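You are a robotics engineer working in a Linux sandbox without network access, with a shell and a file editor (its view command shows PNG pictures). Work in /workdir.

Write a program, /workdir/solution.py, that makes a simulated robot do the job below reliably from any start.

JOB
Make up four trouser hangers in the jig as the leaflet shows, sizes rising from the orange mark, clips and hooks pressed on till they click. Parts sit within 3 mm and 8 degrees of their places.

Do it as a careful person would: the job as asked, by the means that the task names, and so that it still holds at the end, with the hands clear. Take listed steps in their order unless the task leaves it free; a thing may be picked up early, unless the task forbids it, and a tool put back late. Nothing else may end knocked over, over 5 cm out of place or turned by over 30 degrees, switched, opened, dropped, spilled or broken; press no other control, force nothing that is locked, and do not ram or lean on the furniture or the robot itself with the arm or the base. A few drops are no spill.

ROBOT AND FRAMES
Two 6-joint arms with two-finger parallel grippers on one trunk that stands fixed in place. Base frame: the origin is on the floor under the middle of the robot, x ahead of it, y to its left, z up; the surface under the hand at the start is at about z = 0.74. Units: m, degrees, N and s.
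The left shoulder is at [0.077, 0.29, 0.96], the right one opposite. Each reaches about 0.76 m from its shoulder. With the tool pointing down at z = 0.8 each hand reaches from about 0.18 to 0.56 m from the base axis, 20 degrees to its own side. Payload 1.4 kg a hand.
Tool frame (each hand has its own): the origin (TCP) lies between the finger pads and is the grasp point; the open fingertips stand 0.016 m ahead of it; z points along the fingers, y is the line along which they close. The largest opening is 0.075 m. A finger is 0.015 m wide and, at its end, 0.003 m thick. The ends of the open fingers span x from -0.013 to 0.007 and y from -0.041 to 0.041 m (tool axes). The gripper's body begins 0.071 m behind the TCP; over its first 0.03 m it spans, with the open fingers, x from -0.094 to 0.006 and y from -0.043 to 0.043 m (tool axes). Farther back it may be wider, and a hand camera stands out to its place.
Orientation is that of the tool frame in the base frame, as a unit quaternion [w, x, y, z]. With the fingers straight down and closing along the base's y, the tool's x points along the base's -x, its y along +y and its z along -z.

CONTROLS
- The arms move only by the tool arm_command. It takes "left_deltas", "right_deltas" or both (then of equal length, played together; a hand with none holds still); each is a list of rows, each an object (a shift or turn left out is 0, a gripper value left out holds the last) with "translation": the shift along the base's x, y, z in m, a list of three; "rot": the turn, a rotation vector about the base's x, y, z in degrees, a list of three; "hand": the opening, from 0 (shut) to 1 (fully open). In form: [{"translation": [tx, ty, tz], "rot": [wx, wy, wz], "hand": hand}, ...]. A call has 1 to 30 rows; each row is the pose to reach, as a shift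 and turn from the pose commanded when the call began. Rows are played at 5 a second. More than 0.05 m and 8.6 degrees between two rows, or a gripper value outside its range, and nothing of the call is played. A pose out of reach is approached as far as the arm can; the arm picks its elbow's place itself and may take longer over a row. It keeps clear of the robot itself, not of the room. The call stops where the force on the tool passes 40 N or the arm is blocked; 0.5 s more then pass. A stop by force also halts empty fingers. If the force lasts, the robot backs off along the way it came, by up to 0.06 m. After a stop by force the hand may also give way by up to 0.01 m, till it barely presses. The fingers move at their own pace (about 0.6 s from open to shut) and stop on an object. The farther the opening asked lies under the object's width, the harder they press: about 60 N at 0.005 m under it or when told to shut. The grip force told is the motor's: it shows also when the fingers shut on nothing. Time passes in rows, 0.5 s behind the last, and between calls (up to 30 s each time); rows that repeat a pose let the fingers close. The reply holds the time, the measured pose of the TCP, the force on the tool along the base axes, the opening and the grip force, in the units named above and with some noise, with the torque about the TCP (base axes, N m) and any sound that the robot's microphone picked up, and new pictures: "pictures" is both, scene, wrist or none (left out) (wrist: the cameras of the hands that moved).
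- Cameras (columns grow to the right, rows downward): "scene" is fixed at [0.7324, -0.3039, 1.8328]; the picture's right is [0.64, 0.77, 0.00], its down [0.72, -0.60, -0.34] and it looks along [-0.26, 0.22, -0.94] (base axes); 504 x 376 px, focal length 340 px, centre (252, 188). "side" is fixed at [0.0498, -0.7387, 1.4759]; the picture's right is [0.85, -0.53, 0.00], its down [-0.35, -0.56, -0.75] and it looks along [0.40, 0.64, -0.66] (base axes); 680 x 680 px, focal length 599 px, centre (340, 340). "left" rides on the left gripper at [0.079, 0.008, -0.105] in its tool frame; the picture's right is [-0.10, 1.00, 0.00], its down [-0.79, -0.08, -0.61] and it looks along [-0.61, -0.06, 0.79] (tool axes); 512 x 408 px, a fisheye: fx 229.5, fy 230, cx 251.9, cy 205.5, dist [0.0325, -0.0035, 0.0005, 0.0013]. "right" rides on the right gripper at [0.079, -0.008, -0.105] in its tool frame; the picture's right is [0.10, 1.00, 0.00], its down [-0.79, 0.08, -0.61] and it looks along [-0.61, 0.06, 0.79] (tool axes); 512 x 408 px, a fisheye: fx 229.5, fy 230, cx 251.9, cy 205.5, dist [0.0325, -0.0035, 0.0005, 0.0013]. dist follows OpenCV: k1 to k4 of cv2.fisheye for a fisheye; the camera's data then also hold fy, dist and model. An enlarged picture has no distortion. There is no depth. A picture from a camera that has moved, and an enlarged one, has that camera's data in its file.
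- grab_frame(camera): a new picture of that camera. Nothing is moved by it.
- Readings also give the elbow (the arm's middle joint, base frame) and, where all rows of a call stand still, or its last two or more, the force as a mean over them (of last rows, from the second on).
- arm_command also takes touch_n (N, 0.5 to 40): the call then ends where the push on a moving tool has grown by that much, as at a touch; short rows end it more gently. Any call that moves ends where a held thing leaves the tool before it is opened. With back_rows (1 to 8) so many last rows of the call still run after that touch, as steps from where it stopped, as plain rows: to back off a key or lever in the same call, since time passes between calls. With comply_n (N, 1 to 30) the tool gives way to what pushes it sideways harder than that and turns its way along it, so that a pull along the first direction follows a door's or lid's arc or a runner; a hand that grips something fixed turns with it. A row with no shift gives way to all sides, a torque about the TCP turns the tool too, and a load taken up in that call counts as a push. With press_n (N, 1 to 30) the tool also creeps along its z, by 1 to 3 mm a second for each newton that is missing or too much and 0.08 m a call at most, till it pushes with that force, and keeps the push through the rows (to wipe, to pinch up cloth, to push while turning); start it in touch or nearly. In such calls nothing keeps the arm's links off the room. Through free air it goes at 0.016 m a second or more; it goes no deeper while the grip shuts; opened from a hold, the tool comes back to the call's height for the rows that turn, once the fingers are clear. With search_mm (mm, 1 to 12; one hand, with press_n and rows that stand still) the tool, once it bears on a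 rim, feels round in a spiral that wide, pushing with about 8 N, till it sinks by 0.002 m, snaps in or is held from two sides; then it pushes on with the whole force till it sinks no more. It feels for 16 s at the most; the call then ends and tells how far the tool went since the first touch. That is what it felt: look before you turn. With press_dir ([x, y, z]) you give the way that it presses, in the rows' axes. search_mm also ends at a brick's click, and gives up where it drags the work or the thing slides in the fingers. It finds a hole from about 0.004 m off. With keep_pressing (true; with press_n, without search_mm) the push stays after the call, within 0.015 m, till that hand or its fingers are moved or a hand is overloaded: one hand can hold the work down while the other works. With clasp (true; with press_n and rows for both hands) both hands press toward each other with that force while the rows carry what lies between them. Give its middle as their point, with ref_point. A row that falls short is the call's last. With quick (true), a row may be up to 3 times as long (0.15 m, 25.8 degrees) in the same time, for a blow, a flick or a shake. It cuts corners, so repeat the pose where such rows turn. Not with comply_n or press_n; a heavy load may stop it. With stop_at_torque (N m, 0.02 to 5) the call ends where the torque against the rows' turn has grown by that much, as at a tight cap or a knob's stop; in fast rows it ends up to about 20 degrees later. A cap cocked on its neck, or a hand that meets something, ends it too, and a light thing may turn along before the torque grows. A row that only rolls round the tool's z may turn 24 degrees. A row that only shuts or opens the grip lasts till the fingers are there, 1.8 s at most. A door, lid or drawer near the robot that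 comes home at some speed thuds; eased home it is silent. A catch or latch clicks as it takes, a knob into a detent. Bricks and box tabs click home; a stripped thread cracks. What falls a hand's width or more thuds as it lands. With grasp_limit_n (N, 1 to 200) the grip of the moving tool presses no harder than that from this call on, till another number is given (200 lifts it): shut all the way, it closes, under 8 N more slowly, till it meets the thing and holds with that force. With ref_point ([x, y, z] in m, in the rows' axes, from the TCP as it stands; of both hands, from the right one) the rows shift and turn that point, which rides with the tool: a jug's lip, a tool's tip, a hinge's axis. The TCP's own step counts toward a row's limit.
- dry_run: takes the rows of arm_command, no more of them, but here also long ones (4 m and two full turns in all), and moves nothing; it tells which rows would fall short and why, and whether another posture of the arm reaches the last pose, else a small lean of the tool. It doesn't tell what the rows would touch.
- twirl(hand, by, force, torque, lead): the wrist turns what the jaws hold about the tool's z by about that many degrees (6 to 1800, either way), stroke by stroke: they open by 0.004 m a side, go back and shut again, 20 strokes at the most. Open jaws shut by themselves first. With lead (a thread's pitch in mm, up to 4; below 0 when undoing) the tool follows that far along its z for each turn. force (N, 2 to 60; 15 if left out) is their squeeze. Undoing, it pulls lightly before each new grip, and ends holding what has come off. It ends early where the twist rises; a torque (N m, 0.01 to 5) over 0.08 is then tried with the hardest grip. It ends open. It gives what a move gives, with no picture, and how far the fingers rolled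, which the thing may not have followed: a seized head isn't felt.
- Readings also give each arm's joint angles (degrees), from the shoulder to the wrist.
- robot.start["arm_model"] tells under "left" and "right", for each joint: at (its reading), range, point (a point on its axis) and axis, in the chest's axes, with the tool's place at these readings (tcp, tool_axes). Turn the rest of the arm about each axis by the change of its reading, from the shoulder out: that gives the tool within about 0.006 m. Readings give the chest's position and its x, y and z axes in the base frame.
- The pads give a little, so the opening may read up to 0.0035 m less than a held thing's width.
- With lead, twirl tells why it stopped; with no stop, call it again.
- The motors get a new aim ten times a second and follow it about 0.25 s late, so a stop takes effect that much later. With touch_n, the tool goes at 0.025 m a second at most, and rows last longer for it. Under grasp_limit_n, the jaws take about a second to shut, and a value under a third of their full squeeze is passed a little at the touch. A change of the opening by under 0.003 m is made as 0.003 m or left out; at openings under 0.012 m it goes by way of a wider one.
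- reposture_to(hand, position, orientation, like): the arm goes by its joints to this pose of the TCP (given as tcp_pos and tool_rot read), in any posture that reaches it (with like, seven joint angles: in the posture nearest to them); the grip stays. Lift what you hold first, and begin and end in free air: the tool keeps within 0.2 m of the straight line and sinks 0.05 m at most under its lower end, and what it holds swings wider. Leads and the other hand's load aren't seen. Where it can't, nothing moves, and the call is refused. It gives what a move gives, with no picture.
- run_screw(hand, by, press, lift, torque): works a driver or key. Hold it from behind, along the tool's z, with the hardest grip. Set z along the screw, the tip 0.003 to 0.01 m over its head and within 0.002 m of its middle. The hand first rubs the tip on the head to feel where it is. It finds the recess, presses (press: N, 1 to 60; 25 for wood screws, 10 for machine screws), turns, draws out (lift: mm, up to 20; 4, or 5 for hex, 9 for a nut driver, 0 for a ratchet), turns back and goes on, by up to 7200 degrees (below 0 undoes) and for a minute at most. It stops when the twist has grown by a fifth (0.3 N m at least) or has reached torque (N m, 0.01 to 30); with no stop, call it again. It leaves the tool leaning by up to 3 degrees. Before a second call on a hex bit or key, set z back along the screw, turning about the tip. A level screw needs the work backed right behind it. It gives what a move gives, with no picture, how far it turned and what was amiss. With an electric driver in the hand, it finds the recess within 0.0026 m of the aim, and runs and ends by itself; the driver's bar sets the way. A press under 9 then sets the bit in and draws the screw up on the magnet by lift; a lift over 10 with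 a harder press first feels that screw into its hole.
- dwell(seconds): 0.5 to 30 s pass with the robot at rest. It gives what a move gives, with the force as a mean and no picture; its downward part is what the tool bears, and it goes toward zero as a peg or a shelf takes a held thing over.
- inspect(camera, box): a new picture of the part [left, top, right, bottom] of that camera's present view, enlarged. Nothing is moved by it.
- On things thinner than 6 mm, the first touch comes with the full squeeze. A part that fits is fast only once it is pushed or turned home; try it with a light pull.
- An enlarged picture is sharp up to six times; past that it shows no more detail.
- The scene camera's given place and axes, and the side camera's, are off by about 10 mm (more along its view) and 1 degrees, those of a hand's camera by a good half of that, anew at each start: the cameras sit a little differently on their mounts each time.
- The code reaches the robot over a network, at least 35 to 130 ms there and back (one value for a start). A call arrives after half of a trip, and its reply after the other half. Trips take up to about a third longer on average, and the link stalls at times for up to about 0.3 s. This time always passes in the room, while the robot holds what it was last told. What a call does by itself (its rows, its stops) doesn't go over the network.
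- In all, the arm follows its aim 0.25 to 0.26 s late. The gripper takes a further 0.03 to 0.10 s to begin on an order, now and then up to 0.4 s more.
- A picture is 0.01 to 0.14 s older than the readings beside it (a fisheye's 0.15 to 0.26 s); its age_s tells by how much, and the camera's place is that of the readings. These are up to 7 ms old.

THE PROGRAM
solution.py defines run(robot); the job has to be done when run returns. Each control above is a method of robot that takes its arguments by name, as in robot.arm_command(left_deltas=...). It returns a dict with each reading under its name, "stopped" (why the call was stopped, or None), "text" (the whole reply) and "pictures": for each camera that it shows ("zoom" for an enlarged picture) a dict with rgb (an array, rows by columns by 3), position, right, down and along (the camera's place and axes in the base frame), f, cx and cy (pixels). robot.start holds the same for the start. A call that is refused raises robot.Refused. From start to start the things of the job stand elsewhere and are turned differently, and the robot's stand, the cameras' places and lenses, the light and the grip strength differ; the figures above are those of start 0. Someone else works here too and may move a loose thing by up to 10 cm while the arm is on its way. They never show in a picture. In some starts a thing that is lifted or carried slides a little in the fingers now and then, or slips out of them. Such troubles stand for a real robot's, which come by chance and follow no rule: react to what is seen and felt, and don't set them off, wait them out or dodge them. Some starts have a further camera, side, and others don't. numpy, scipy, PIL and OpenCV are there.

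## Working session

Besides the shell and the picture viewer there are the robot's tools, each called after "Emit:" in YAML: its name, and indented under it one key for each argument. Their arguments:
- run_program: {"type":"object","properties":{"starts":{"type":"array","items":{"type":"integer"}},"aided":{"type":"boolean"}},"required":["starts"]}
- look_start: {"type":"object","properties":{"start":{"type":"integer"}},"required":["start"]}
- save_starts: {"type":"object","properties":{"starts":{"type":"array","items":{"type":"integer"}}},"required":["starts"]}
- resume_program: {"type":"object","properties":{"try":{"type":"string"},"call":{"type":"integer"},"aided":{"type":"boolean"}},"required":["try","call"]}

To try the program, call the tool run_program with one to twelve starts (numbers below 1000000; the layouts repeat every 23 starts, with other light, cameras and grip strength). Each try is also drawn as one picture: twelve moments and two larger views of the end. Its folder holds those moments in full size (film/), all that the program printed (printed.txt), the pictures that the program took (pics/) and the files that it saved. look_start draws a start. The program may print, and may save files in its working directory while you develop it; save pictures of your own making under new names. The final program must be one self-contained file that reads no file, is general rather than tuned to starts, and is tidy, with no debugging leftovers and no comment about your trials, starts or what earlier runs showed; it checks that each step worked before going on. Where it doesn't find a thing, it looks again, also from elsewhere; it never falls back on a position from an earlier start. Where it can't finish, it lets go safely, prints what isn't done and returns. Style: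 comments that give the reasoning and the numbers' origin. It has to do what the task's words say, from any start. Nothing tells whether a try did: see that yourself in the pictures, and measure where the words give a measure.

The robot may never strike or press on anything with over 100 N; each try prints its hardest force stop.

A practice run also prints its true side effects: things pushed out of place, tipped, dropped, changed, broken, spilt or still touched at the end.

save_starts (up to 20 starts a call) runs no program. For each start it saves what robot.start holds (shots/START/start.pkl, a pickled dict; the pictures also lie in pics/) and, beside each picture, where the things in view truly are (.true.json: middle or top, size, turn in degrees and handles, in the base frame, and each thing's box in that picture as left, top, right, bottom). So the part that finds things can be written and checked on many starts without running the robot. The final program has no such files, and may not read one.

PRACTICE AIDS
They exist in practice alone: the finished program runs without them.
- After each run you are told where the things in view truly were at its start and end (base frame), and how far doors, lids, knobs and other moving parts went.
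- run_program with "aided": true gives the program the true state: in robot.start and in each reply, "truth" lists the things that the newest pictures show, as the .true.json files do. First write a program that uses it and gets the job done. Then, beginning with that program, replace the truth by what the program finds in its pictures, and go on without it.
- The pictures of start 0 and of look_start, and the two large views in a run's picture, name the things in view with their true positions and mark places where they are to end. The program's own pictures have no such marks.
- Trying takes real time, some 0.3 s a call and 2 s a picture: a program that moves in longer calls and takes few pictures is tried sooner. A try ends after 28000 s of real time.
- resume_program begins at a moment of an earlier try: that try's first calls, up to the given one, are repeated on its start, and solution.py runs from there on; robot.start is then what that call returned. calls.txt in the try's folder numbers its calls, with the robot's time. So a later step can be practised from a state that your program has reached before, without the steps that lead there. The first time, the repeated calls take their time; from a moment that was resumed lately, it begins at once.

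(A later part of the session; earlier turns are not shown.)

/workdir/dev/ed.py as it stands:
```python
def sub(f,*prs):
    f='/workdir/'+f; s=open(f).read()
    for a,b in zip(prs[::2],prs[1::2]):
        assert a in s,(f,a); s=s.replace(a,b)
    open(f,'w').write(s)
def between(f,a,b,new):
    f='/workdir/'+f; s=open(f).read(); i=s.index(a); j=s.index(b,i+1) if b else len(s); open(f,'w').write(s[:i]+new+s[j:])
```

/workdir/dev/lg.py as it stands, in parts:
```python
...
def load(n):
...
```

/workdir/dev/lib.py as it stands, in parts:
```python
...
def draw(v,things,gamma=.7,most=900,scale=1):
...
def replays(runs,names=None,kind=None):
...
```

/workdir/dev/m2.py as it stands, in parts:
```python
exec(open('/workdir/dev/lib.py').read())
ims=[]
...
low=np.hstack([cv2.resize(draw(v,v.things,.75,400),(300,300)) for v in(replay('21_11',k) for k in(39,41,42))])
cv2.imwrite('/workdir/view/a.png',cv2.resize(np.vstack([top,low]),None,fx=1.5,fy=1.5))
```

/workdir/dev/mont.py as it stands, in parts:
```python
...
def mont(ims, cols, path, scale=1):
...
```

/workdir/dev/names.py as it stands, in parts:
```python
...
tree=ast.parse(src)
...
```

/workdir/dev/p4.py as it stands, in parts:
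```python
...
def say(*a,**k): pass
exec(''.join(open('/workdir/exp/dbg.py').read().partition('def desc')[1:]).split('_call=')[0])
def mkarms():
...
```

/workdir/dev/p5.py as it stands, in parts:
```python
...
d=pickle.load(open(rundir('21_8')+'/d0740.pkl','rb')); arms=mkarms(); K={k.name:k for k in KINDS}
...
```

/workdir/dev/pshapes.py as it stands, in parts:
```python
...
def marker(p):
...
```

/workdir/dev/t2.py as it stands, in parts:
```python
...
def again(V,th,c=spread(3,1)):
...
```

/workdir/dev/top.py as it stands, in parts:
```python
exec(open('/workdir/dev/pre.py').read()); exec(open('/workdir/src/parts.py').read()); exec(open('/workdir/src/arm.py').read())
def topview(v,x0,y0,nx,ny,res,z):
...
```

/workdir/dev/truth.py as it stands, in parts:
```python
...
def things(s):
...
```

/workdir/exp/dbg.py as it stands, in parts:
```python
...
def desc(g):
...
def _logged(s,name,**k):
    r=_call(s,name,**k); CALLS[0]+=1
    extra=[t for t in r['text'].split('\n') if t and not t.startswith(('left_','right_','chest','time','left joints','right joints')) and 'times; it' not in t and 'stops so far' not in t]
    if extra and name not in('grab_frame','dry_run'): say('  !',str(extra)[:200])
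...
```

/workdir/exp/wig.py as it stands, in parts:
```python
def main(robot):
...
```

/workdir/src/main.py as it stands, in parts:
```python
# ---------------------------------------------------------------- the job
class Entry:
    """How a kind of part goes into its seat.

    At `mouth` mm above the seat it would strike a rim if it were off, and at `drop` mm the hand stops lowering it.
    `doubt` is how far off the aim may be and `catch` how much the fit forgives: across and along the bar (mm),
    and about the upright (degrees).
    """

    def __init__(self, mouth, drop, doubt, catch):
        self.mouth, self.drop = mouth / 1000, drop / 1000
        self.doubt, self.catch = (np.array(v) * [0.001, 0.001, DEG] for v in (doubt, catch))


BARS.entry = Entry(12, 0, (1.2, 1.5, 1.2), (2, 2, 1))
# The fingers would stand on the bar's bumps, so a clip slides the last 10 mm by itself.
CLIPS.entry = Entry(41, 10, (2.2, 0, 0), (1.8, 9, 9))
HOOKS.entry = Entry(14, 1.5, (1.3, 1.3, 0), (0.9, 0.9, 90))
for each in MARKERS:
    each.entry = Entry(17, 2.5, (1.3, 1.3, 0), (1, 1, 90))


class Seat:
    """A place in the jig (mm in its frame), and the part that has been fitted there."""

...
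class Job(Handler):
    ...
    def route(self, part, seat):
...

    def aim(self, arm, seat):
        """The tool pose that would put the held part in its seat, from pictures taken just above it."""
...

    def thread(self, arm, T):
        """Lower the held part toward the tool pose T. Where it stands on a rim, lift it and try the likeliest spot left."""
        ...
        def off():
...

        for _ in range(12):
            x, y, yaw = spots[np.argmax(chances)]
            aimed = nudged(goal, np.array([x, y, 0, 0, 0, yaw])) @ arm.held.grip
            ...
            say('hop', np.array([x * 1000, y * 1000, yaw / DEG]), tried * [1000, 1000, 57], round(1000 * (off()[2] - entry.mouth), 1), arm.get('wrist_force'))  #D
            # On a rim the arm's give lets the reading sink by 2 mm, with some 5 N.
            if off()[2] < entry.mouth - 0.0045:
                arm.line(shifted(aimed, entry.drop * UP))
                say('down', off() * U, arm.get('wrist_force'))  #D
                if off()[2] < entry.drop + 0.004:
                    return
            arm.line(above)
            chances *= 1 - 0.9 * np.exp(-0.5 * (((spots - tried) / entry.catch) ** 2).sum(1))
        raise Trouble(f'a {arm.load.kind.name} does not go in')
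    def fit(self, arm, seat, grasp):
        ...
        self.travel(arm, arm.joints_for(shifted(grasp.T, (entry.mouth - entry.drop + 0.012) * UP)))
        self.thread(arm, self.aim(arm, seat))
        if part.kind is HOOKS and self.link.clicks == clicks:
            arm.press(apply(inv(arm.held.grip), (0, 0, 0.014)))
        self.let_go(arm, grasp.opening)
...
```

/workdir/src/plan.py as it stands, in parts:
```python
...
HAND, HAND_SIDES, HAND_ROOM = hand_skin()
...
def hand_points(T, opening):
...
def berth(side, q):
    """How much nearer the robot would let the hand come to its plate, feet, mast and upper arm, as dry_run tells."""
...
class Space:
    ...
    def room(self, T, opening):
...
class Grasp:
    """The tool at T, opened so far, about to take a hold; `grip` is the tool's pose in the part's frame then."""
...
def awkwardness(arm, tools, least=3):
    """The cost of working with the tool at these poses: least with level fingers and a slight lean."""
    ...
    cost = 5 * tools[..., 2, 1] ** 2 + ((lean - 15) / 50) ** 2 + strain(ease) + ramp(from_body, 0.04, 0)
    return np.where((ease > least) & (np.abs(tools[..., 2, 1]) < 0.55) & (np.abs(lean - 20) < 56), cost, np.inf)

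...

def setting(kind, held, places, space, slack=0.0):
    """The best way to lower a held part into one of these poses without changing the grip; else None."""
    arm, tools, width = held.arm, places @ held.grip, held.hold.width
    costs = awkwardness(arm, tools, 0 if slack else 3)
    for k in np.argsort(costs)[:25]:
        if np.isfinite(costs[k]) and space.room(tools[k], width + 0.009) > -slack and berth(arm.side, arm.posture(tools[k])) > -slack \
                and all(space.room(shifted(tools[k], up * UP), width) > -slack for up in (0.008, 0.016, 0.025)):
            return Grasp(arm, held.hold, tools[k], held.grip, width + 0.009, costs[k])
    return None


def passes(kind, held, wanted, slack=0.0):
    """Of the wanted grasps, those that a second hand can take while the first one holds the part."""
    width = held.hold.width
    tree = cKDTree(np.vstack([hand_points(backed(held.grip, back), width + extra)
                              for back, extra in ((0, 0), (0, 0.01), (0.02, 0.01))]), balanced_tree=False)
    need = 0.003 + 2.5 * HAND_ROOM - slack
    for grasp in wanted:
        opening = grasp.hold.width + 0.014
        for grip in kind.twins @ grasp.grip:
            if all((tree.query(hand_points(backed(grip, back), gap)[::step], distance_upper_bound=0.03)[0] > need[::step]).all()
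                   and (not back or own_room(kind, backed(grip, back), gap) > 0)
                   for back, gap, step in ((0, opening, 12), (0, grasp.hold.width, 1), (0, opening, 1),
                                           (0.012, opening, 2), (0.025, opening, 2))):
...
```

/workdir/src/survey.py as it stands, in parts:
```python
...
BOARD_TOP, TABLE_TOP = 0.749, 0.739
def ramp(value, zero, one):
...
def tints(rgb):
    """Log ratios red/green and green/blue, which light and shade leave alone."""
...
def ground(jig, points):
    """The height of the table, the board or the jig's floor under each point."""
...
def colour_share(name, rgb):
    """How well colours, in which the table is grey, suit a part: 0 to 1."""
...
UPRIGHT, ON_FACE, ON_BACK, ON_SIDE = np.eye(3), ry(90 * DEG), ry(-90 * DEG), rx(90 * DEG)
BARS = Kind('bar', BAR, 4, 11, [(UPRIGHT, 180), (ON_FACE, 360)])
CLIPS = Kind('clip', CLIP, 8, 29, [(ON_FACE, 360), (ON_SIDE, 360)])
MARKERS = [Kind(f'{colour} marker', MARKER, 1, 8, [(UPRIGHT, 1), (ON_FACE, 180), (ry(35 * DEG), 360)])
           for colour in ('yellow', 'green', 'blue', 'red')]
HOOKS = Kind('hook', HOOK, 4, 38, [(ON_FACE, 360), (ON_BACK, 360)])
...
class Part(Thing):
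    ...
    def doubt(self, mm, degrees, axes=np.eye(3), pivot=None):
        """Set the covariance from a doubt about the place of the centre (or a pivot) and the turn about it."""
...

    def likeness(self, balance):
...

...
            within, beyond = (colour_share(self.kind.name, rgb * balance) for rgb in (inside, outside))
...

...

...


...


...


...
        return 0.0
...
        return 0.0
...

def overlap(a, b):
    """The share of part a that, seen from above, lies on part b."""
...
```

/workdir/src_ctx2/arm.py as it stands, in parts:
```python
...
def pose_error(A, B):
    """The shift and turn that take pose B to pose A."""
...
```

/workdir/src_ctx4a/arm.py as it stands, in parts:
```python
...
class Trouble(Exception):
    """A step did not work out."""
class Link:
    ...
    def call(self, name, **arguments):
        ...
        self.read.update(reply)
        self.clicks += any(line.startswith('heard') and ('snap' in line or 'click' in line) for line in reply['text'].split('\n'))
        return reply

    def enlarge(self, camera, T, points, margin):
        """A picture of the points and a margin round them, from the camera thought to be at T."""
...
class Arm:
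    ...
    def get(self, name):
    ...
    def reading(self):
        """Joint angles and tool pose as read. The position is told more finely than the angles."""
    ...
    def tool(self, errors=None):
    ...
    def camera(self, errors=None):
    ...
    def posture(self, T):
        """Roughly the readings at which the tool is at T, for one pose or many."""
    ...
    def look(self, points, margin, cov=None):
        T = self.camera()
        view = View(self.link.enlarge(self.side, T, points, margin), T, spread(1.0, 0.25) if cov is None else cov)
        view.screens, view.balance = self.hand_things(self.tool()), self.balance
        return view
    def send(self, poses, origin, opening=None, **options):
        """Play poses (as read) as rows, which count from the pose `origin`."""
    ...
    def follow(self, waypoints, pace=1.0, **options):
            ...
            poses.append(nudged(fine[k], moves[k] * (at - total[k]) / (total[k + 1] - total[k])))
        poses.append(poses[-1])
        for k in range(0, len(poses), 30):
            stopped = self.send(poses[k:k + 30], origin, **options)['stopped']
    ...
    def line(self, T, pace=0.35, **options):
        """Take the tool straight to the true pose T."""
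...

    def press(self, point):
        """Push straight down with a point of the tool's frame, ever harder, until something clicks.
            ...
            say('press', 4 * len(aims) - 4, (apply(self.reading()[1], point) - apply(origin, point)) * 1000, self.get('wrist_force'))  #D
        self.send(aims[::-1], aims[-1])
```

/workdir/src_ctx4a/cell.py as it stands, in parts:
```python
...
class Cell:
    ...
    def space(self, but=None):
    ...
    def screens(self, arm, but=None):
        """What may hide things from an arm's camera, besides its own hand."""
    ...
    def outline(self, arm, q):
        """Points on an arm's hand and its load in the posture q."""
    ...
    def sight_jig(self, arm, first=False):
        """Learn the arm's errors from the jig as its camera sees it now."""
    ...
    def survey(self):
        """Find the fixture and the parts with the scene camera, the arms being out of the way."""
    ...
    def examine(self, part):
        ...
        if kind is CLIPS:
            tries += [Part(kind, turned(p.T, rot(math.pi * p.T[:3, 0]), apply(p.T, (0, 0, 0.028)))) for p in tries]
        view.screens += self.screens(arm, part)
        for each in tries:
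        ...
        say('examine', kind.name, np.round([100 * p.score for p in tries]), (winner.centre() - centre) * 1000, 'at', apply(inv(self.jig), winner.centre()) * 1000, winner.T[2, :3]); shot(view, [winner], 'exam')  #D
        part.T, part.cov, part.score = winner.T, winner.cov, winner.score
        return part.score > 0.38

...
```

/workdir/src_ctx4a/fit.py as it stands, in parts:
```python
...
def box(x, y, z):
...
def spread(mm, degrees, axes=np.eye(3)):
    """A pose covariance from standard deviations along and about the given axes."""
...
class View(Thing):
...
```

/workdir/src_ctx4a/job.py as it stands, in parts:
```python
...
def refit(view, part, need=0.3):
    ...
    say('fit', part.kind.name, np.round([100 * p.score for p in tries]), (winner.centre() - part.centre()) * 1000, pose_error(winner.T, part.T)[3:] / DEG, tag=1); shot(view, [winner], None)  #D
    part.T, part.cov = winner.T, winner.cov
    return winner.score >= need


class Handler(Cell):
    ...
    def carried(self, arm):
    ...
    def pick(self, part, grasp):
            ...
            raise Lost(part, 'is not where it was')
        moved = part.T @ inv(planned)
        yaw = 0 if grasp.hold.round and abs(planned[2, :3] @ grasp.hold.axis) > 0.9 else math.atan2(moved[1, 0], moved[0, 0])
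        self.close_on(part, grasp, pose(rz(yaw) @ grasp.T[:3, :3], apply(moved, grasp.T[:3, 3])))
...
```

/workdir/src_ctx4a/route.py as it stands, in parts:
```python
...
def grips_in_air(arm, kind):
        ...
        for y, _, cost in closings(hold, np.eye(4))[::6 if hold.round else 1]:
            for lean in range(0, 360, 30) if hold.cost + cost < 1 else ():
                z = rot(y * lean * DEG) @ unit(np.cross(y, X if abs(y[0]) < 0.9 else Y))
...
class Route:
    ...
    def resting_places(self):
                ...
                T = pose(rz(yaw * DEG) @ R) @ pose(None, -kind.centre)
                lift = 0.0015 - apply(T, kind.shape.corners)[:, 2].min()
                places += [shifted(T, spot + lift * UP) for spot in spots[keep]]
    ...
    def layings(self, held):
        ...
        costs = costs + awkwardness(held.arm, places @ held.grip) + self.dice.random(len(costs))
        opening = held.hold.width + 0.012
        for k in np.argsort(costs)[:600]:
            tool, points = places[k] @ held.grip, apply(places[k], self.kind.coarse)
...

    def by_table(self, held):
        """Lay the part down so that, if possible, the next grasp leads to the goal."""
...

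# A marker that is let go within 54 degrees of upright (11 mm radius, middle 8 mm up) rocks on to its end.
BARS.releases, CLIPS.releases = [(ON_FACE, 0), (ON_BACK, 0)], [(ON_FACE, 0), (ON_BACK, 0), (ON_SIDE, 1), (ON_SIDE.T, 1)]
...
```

```bash
cd /workdir && python3 - <<'E'
exec(open('dev/ed.py').read())
between('src/survey.py','    def likeness(self, balance):','def overlap(a, b):','''    def likeness(self, balance):
        """A function that tells how well the colours within and beyond an edge suit this part's outline."""
        def coloured(inside, outside):
            # Gloss pales a marker's colour toward its rim, so only the change across the edge counts.
            change = sum(w * (a - b) for w, a, b in zip(self.kind.hue, tints(inside), tints(outside)))
            return 0.1 + 0.9 * ramp(change, -0.02, 0.1)

        def grey(inside, outside):
            within, beyond = (colour_share(self.kind.name, rgb * balance) for rgb in (inside, outside))
            return 0.1 + 0.9 * ramp(within - beyond, -0.5, 0) * ramp(within, 0, 0.5)

        return darker_inside if self.shape is CLIP else coloured if self.shape is MARKER else grey

    def flipped(self):
        return turned(self.T, rot(math.pi * self.T[:3, 0]), apply(self.T, (0, 0, 0.028 if self.shape is CLIP else 0.008)))


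def label(size):
    """The print on a third of a marker's wall, unrolled at 4 pixels a millimetre: a digit and a Y, 8 mm high."""
    band = np.zeros((56, 92), np.float32)
    for sign, left, width in ((str(size), 0, 24), ('Y', 26, 29)):
        big = cv2.putText(np.zeros((140, 140), np.uint8), sign, (20, 115), cv2.FONT_HERSHEY_SIMPLEX, 4, 255, 4)
        big = cv2.dilate(big, np.ones((11, 11), np.uint8))
        x, y, w, h = cv2.boundingRect(big)
        band[12:44, left:left + width] = cv2.resize(big[y:y + h, x:x + w], (width, 32), interpolation=cv2.INTER_AREA)
    return cv2.GaussianBlur(np.tile(band, 3), (0, 0), 1)


for each, size, hue in zip(MARKERS, (2, 4, 6, 8), ((-0.3, 1), (-1, 0.3), (-0.7, -0.7), (1, -0.2))):
    each.label, each.hue = label(size), hue


def print_upright(view, marker):
    """Above zero if a marker's print reads better the way up that it is thought to be, below if upside down."""
    eye = apply(inv(marker.T), view.T[:3, 3]) - marker.kind.centre
    if abs(unit(eye)[2]) > 0.88:
        return 0.0
    turn, z = np.meshgrid(math.atan2(eye[1], eye[0]) + np.arange(-44, 44) / 44, np.arange(55.5, 8, -1) / 4000)
    points = apply(marker.T, np.dstack([0.011 * np.cos(turn), 0.011 * np.sin(turn), z]))
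    if view.hidden(points[::4, ::4].reshape(-1, 3)).mean() > 0.2 or not view.inside(view.project(points)).all():
        return 0.0
    light = np.log(view.sample(view.raw, view.project(points)) + 6)
    # The print is black on yellow and white on the other colours.
    ink = -light.max(2) if marker.kind is MARKERS[0] else light.min(2)
    ink = (ink - np.percentile(ink, 10, axis=0)).astype(np.float32)
    up, down = (cv2.matchTemplate(marker.kind.label, a.copy(), cv2.TM_CCOEFF_NORMED).max() for a in (ink, ink[::-1, ::-1]))
    return float(up - down) * (max(up, down) > 0.6)


''')
E
cat > dev/m3.py <<'E'
exec(open('/workdir/dev/lib.py').read())
def say(*a,**k): global LAST; LAST=a
def shot(*a): pass
ims=[]
for v in replays(sys.argv[1].split(','),None,'marker'):
    t=v.things[0]; old=t.T.copy(); t.T=t.prior0[0]
    if v.name=='held': tool=v.screens[2].T; t.doubt((2,.5,2),4,tool[:3,:3],apply(tool,(0,0,.0085)))
    else: t.doubt(1.5,2)
    refit(v,t); print(v.id,v.name,t.kind.name[0],LAST[2],'%.1f'%(1000*np.linalg.norm(t.T[:3,3]-old[:3,3])),'%.2f'%print_upright(v,t),end=' | ')
    if v.name=='held': ims.append(draw(v,[t],.75,400,.6))
mont(ims[:15],5,'/workdir/view/a.png')
E
python3 dev/m3.py 21_11,21_8
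```

```text
21_11:115 exam r [72. 72.] 0.1 0.00 | 21_11:116 pre r [69. 70.] 0.1 0.44 | 21_11:117 held r [77. 77.] 0.0 0.38 | 21_11:119 held r [78. 78.] 0.0 0.36 | 21_11:121 after r [86. 86.] 0.1 0.45 | 21_11:122 exam b [86. 85.] 0.6 0.00 | 21_11:123 pre b [79. 79.] 1.8 0.40 | 21_11:124 exam b [85. 86.] 0.1 0.00 | 21_11:125 exam b [80. 80.] 0.2 0.00 | 21_11:126 pre b [79. 78.] 0.3 0.43 | 21_11:127 held b [60. 60.] 1.5 0.43 | 21_11:129 held b [53. 53.] 1.3 0.37 | 21_11:131 held b [53. 54.] 1.2 0.35 | 21_11:133 held b [50. 50.] 1.2 0.37 | 21_11:135 after b [80. 80.] 0.1 0.41 | 21_11:136 exam g [67. 67.] 0.1 0.00 | 21_11:137 pre g [54. 54.] 0.4 0.24 | 21_11:138 held g [52. 53.] 5.9 0.00 | 21_11:140 held g [53. 54.] 5.5 0.27 | 21_11:142 after g [79. 79.] 0.1 0.29 | 21_11:143 exam y [87. 88.] 0.2 0.00 | 21_11:144 pre y [71. 71.] 0.0 0.41 | 21_11:145 held y [58. 58.] 0.0 0.44 | 21_11:147 held y [59. 60.] 0.0 0.45 | 21_11:149 after y [83. 83.] 0.2 0.43 | 21_8:15 exam y [65. 66.] 0.6 -0.43 | 21_8:111 exam r [70. 71.] 0.1 0.00 | 21_8:112 pre r [82. 82.] 0.1 0.45 | 21_8:113 held r [81. 81.] 0.3 0.37 | 21_8:115 held r [75. 75.] 0.4 0.34 | 21_8:117 after r [86. 87.] 0.0 0.46 | 21_8:118 exam b [83. 85.] 1.1 0.00 | 21_8:119 pre b [84. 83.] 0.0 0.47 | 21_8:120 held b [76. 75.] 1.9 0.28 | 21_8:122 held b [76. 76.] 0.2 0.27 | 21_8:124 after b [80. 80.] 0.2 0.46 | 21_8:125 exam g [61. 63.] 0.3 0.25 | 21_8:126 pre g [72. 73.] 0.4 0.26 | 21_8:127 held g [68. 68.] 3.7 0.18 | 21_8:129 held g [63. 65.] 3.6 0.20 | 21_8:131 held g [66. 67.] 3.8 0.17 | 21_8:133 held g [67. 68.] 3.7 0.17 | 21_8:135 after g [78. 78.] 0.1 0.27 | 21_8:136 exam y [78. 79.] 0.2 -0.43 | 21_8:137 pre y [80. 80.] 0.5 -0.44 | 21_8:138 held y [77. 77.] 0.3 -0.27 | 21_8:140 held y [77. 78.] 0.3 -0.20 | 21_8:142 after y [72.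 73.] 0.6 -0.41 | 
```

View /workdir/view/a.png

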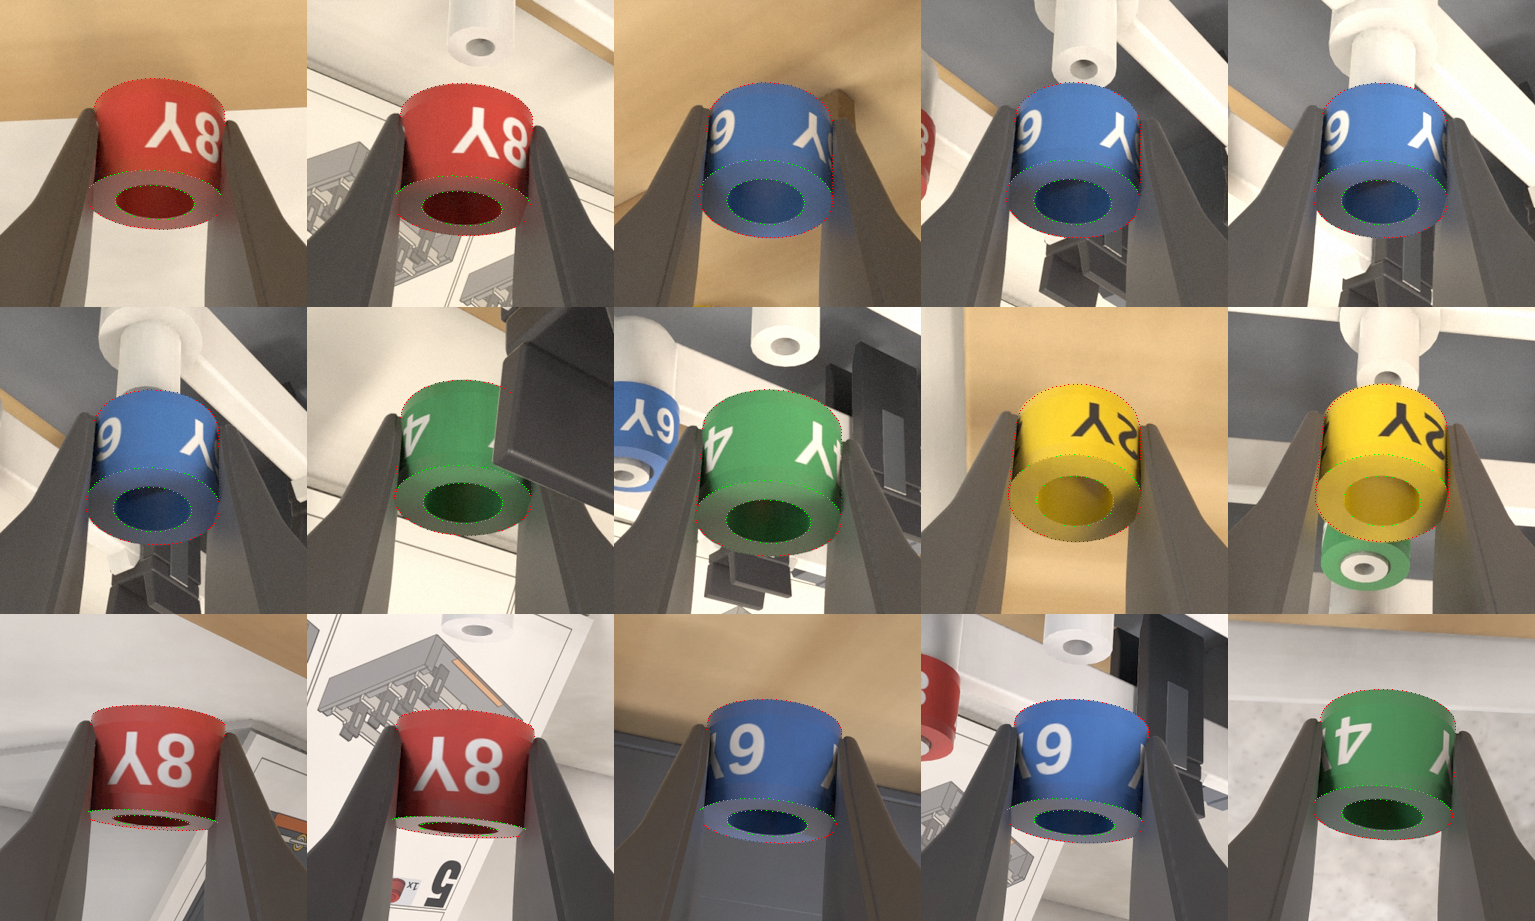

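```bash
cd /workdir && python3 - <<'E'
exec(open('dev/ed.py').read())
sub('src/survey.py','''def print_upright(view, marker):
    """Above zero if a marker's print reads better the way up that it is thought to be, below if upside down."""''','''def print_upright(view, marker):
    """Some 0.2 to 0.4 if a marker's print is the way up that it is thought to be, as much below zero if it is not."""''')
sub('src/job.py','''    part.T, part.cov = winner.T, winner.cov
    return winner.score >= need
''','''    part.adopt(winner, view)
    return part.score >= need
''','''        moved = part.T @ inv(planned)
''','''        if part.T[:3, 2] @ planned[:3, 2] < 0.95:
            self.failed.pop()
            raise Trouble(f'a {part.kind.name} lies otherwise than was thought')
        moved = part.T @ inv(planned)
''')
sub('src/survey.py','''    def flipped(self):''','''    def adopt(self, fitted, view):
        self.T, self.cov, self.score = fitted.T, fitted.cov, fitted.score
        if self.shape is MARKER and print_upright(view, self) < -0.1:
            say('NOTE flipped', self.kind.name)  #D
            self.T = self.flipped()

    def flipped(self):''')
sub('src/cell.py','''            tries += [Part(kind, turned(p.T, rot(math.pi * p.T[:3, 0]), apply(p.T, (0, 0, 0.028)))) for p in tries]
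''','''            tries += [Part(kind, p.flipped()) for p in tries]
        if kind in MARKERS:
            tries = [Part(kind, p.T if p.T[:3, 2] @ part.T[:3, 2] > 0 else p.flipped()) for p in tries]
''','''        part.T, part.cov, part.score = winner.T, winner.cov, winner.score
''','''        part.adopt(winner, view)
''')
sub('src/arm.py','''        self.clicks += any(line.startswith('heard') and ('snap' in line or 'click' in line) for line in reply['text'].split('\\n'))
''','''        # A part snaps as it goes home, and pops if it comes off again.
        heard = ' '.join(line for line in reply['text'].split('\\n') if line.startswith('heard'))
        self.clicks += heard.count('snap') + heard.count('click') - heard.count('pop')
''','''        T = self.camera()
        view = View(self.link.enlarge(self.side, T, points, margin), T, spread(1.0, 0.25) if cov is None else cov)
''','''        """A picture is a quarter of a second old, so it only counts if the hand is at rest."""
        for _ in range(3):
            T = self.camera()
            picture = self.link.enlarge(self.side, T, points, margin)
            if np.linalg.norm(pose_error(self.camera(), T) * np.repeat([1, 0.2], 3)) < 0.0007:
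                break
            say('NOTE moving', pose_error(self.camera(), T) * U)  #D
            self.link.call('dwell', seconds=0.6)
        view = View(picture, T, spread(1.0, 0.25) if cov is None else cov)
''','''        self.send(aims[::-1], aims[-1])''','''        self.send(aims[:0:-1] or aims, aims[-1])''',
'''    def press(self, point):''','''    def feel(self):
        """Let the robot feel round for a hole under the held part. Its own search gets over the joints' friction."""
        now = self.reading()[1]
        self.send([now] * 3, now, press_n=3, search_mm=4, press_dir=[0, 0, -1])

    def press(self, point):''',
'''        poses.append(poses[-1])
''','''        poses += poses[-1:] * (1 + (n > 8))
''')
between('src/plan.py','def setting(kind','def passes(','''def setting(kind, held, places, space, slack=0.0):
    """The best way to lower a held part into one of these poses without changing the grip; else None.

    With `slack` less room will do, and at need the part may go in as far askew as its seat allows.
    """
    arm, width = held.arm, held.hold.width
    tries = [(places, 0, 25)]
    if slack:
        shares = np.unique(np.array(box(*[np.linspace(-1, 1, 5)] * 3)) * (kind.entry.askew > 0), axis=0)
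        tries.append((np.array([nudged(T, np.r_[0, 0, 0, share * kind.entry.askew]) for share in shares for T in places]),
                      np.repeat((shares ** 2).sum(1), len(places)), 200))
    for poses, dearer, most in tries:
        tools = poses @ held.grip
        costs = awkwardness(arm, tools, 0 if slack else 3) + dearer
        for k in np.argsort(costs)[:most]:
            if (np.isfinite(costs[k]) and space.room(tools[k], width + 0.009) > -slack
                    and berth(arm.side, arm.posture(tools[k])) > -slack
                    and all(space.room(shifted(tools[k], up * UP), width) > -slack for up in (0.008, 0.016, 0.025))):
                return Grasp(arm, held.hold, tools[k], held.grip, width + 0.009, costs[k])
    return None


''')
sub('src/plan.py','(np.abs(lean - 20) < 56)','(np.abs(lean - 20) < 65 - 3 * least)')
between('src/main.py','class Entry:','class Seat:','''class Entry:
    """How a kind of part goes into its seat.

    At `mouth` mm above the seat it would strike a rim if it were off, and at `drop` mm the hand stops lowering it.
    `doubt` is how far off the aim may be and `catch` how much the fit forgives: across and along the bar (mm),
    and about the upright (degrees). It may go in turned by `askew` degrees about the jig's axes.
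    """

    def __init__(self, mouth, drop, doubt, catch, askew):
        self.mouth, self.drop, self.askew = mouth / 1000, drop / 1000, np.array(askew) * DEG
        self.doubt, self.catch = (np.array(v) * [0.001, 0.001, DEG] for v in (doubt, catch))


BARS.entry = Entry(12, 0, (1.2, 1.5, 1.2), (2, 2, 1), (1, 4, 0))
# The fingers would stand on the bar's bumps, so a clip slides the last 10 mm by itself.
CLIPS.entry = Entry(41, 10, (2.2, 0, 0), (1.8, 9, 9), (5, 2.5, 1.5))
HOOKS.entry = Entry(14, 1.5, (1.3, 1.3, 0), (0.9, 0.9, 90), (2.5, 2.5, 3.5))
for each in MARKERS:
    each.entry = Entry(17, 2.5, (1.3, 1.3, 0), (1, 1, 90), (3, 3, 0))


''')
between('src/main.py','    def aim(self','    def thread(','''    def aim(self, arm, seat, place):
        """The tool pose that puts the held part in its seat, turned as `place` is, from pictures taken just above."""
        part = self.carried(arm)
        view = self.sight_jig(arm)
        # What the calibration leaves over, in this posture, is made up for by moving the goal.
        here = arm.camera() @ inv(view.T) if view else np.eye(4)
        self.check_grip(arm, 1, 0.7 if part.kind is BARS else 1.5)
        mouth = apply(seat.T, part.kind.entry.mouth * UP)
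        if seat.bar:
            # The marker hides the neck from a hook, but sits on it within 0.4 mm.
            under = next(s for s in self.seats if s.bar is seat.bar and s.kind in MARKERS) if part.kind is HOOKS else seat.bar
            target = Part(under.kind, here @ under.T)
            target.doubt((0.6, 0.9, 0.4), (0.1, 0.5, 0.15))
            reach = 0.035 if under.kind is BARS else 0.015
            view = arm.look(mouth + [[0, -reach, -0.015], [0, reach, -0.015], [0, 0, 0.005]], 0.012)
            view.screens += self.screens(arm, under.part)
            refit(view, target)
            here = nearest([target.T, target.flipped()], under.T) @ inv(under.T)
        T = pose(place[:3, :3], seat.T[:3, 3] + apply(here, mouth) - mouth) @ arm.held.grip
        if np.linalg.norm(pose_error(T, arm.tool())[3:]) > 3.5 * DEG:
            raise Trouble(f'a {part.kind.name} has turned in the fingers')
        return T

''')
sub('src/main.py','self.aim(arm, seat))','self.aim(arm, seat, grasp.T @ inv(grasp.grip)))',
'''            # On a rim the arm's give lets the reading sink by 2 mm, with some 5 N.
            if off()[2] < entry.mouth - 0.0045:
                arm.line(shifted(aimed, entry.drop * UP))
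''','''            # On a rim the arm's give lets the reading sink by 2 mm, with some 5 N.
            if off()[2] > entry.mouth - 0.0045 and arm.load.kind in MARKERS and attempt % 2:
                arm.line(shifted(aimed, (entry.mouth - 0.001) * UP))
                arm.feel()
                say('felt', off() * U, arm.get('wrist_force'))  #D
            if off()[2] < entry.mouth - 0.0045:
                arm.line(shifted(aimed, entry.drop * UP))
''','for _ in range(12):\n            x, y, yaw','for attempt in range(6):\n            x, y, yaw',
'(0, 0, 0.014)))','(0, 0, 0.018)))')
sub('src/route.py','if hold.cost + cost < 1 else','if hold.cost < 2.2 and not cost else')
sub('exp/dbg.py',"and 'stops so far' not in t]","and 'stops so far' not in t and 'since the first touch' not in t and 'it sank and bears' not in t]")
E
cat >> dev/p5.py <<'E'
r=Route(arms,HOOKS,shifted(d['seat'],.0015*UP),sp,[],np.random.default_rng(0))
for f in(lambda:r.directly(g,.0015),lambda:r.by_hand(g,False,.002),lambda:r.by_hand(g,True,.002),lambda:r.by_table(g)):
    t=time.time(); s=f(); print(s.what,s.cost,s.what and desc(s.grasp),round(time.time()-t,1))
places,costs=r.resting_places(); c=costs+awkwardness(g.arm,places@g.grip); print(np.isfinite(c).sum(), np.unique(apply(inv(d['jig']),places[:,:3,3]+places[:,:3,2]*.038)[:,:2].round(2),axis=0).T)
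for k in np.argsort(c)[:400:40]:
    tool,points=places[k]@g.grip,apply(places[k],HOOKS.coarse); print(c[k].round(1),sp.tree.query(points)[0].min().round(3),(ground(sp.jig,points)==BOARD_TOP).all(),sp.room(tool,.027).round(4),round(berth('right',g.arm.posture(tool)),3))
E
python3 dev/p5.py | tail -n +5
```

```text
fit 1.4499817769514822 R hold[ 0.  0. 26.] w15 y-15 l64 t0 0.0
None inf None 0.0
None inf None 0.6
None inf None 0.3
217 [[-0.16 -0.16 -0.16 -0.16 -0.16 -0.16 -0.16 -0.16 -0.16 -0.16 -0.16 -0.16 -0.14 -0.   -0.   -0.   -0.   -0.    0.    0.02  0.02  0.02  0.02  0.02  0.02  0.02  0.02
   0.04  0.04  0.04  0.04  0.04  0.04  0.04  0.06  0.06  0.06  0.06  0.06  0.08]
 [-0.14 -0.12 -0.1  -0.08 -0.06 -0.04 -0.02  0.    0.02  0.04  0.06  0.08  0.18 -0.28 -0.26 -0.24 -0.22 -0.2  -0.18 -0.34 -0.32 -0.3  -0.28 -0.26 -0.24 -0.22 -0.2
  -0.32 -0.3  -0.28 -0.26 -0.24 -0.22 -0.2  -0.28 -0.26 -0.24 -0.22 -0.2  -0.2 ]]
2.5 0.019 True -0.0062 0.215
2.9 0.007 True -0.0053 0.129
3.1 0.078 True -0.0053 0.165
3.2 0.052 True -0.0053 0.191
3.5 0.014 True -0.006 0.128
3.9 0.008 False -0.0053 0.027
inf 0.008 False -0.1675 nan
inf 0.055 True -0.0053 nan
inf 0.013 True -0.0061 0.045
inf 0.039 True -0.006 nan
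```

```bash
cd /workdir && python3 - <<'E'
exec(open('dev/ed.py').read())
between('src/route.py',"        opening = held.hold.width + 0.012\n        for k in np.argsort(costs)[:600]:","    def by_table(",'''        arm, opening, space = held.arm, held.hold.width + 0.012, self.space
        order = [k for k in np.argsort(costs)[:600] if np.isfinite(costs[k])]
        # Where the hand itself would touch the board first, the part has to fall the last few millimetres.
        for fall, k in itertools.product((0.001, 0.004, 0.009, 0.016), order):
            tool, points = shifted(places[k] @ held.grip, fall * UP), apply(places[k], self.kind.coarse)
            if (hand_points(tool, opening)[:, 2] - HAND_ROOM > BOARD_TOP).all() and space.tree.query(points)[0].min() > 0.007 \\
                    and np.allclose(ground(space.jig, points), BOARD_TOP) and space.room(tool, opening) > 0 \\
                    and berth(arm.side, arm.posture(tool)) > 0.005:
                yield Step(8 + costs[k] + 200 * fall, 'lay', Grasp(arm, held.hold, tool, held.grip, opening, 0), places[k])

''')
sub('src/route.py','lift = 0.0015 - apply','lift = 0.0005 - apply')
between('src/route.py',"# A marker that is let go","for each in MARKERS:\n    each.releases",'''for each in BARS, CLIPS, HOOKS:
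    each.releases = [(rot(np.cross(R[:, 2], UP) * tilt * DEG) @ R, cost + abs(tilt) / 10) for tilt in (0, -15, 15)
                     for R, cost in [(ON_FACE, 0), (ON_BACK, 0)] + [(ON_SIDE, 1), (ON_SIDE.T, 1)] * (each is CLIPS)]
# A marker that is let go within 54 degrees of upright (11 mm radius, middle 8 mm up) rocks on to its end.
''')
E
sed -i '$d' dev/p5.py; sed -i '$d' dev/p5.py; sed -i '$d' dev/p5.py; python3 dev/p5.py | tail -n +5; (python3 dev/p3.py "[0,1,8]" & python3 dev/p3.py "[2,7,20]"; wait); ./build.sh; python3 dev/names.py
```

```text
fit 1.4499817769514822 R hold[ 0.  0. 26.] w15 y-15 l64 t0 0.0
None inf None 0.0
None inf None 0.5
lay 18.164482680846028 R hold[ 0.  0. 26.] w15 y-100 l-25 t-17 1.3
0  | L2 L1 L0 L0 | R3 Rp3 Rp3 Rp3 | Rp4 Lp3 Rp3 Rp6 | R1 R0 R0 R1 | Rp6 Lp9 Lp7 Rp8 t 27
1  out:ba17 out:hoinf | L3 L0 L0 L0 | Rp3 Rp3 Rp3 Rp4 | Rp4 Rp5 Rp4 Rp6 | R4 L1 L0 R0 | Lp10 Lp9 Lp7 Lp14 t 72
2  out:ba21 out:cl19 | Rp3 L1 L0 L0 | Rp3 Rp3 Rp3 R3 | Rp4 Rp3 Rp4 Rp4 | R2 L1 R0 R0 | Rp8 Lp8 Lp11 Lp8 t 127
8  | L0 L0 L0 L0 | Rp3 Rp3 Lp4 Rp3 | Rp3 Rp4 Rp3 Rp4 | R1 R1 R1 R3 | Lp6 Lp12 Lp7 Lp6 t 42
7  out:cl12 | R0 L0 L0 L0 | Rp3 R3 R4 Rp6 | Rp4 Rp4 Rp5 Rp5 | R2 R0 R0 R0 | Lp5 Lp6 Rp6 Lp6 t 40
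20  out:gr16 out:ho18 | R1 L1 L0 L0 | L2 Rp4 Rp4 R2 | Rp5 Rp4 R4 Rp5 | R1 R1 R0 R0 | Lp7 Lp8 Lp6 Lp9 t 56
UNDEFINED STATE in resumed
unused: ['LOOP_R', 'LOOP_Z', 'resumed']
unused attrs: ['owner', 'prior'] ['ray']
twice: {'run'}
```

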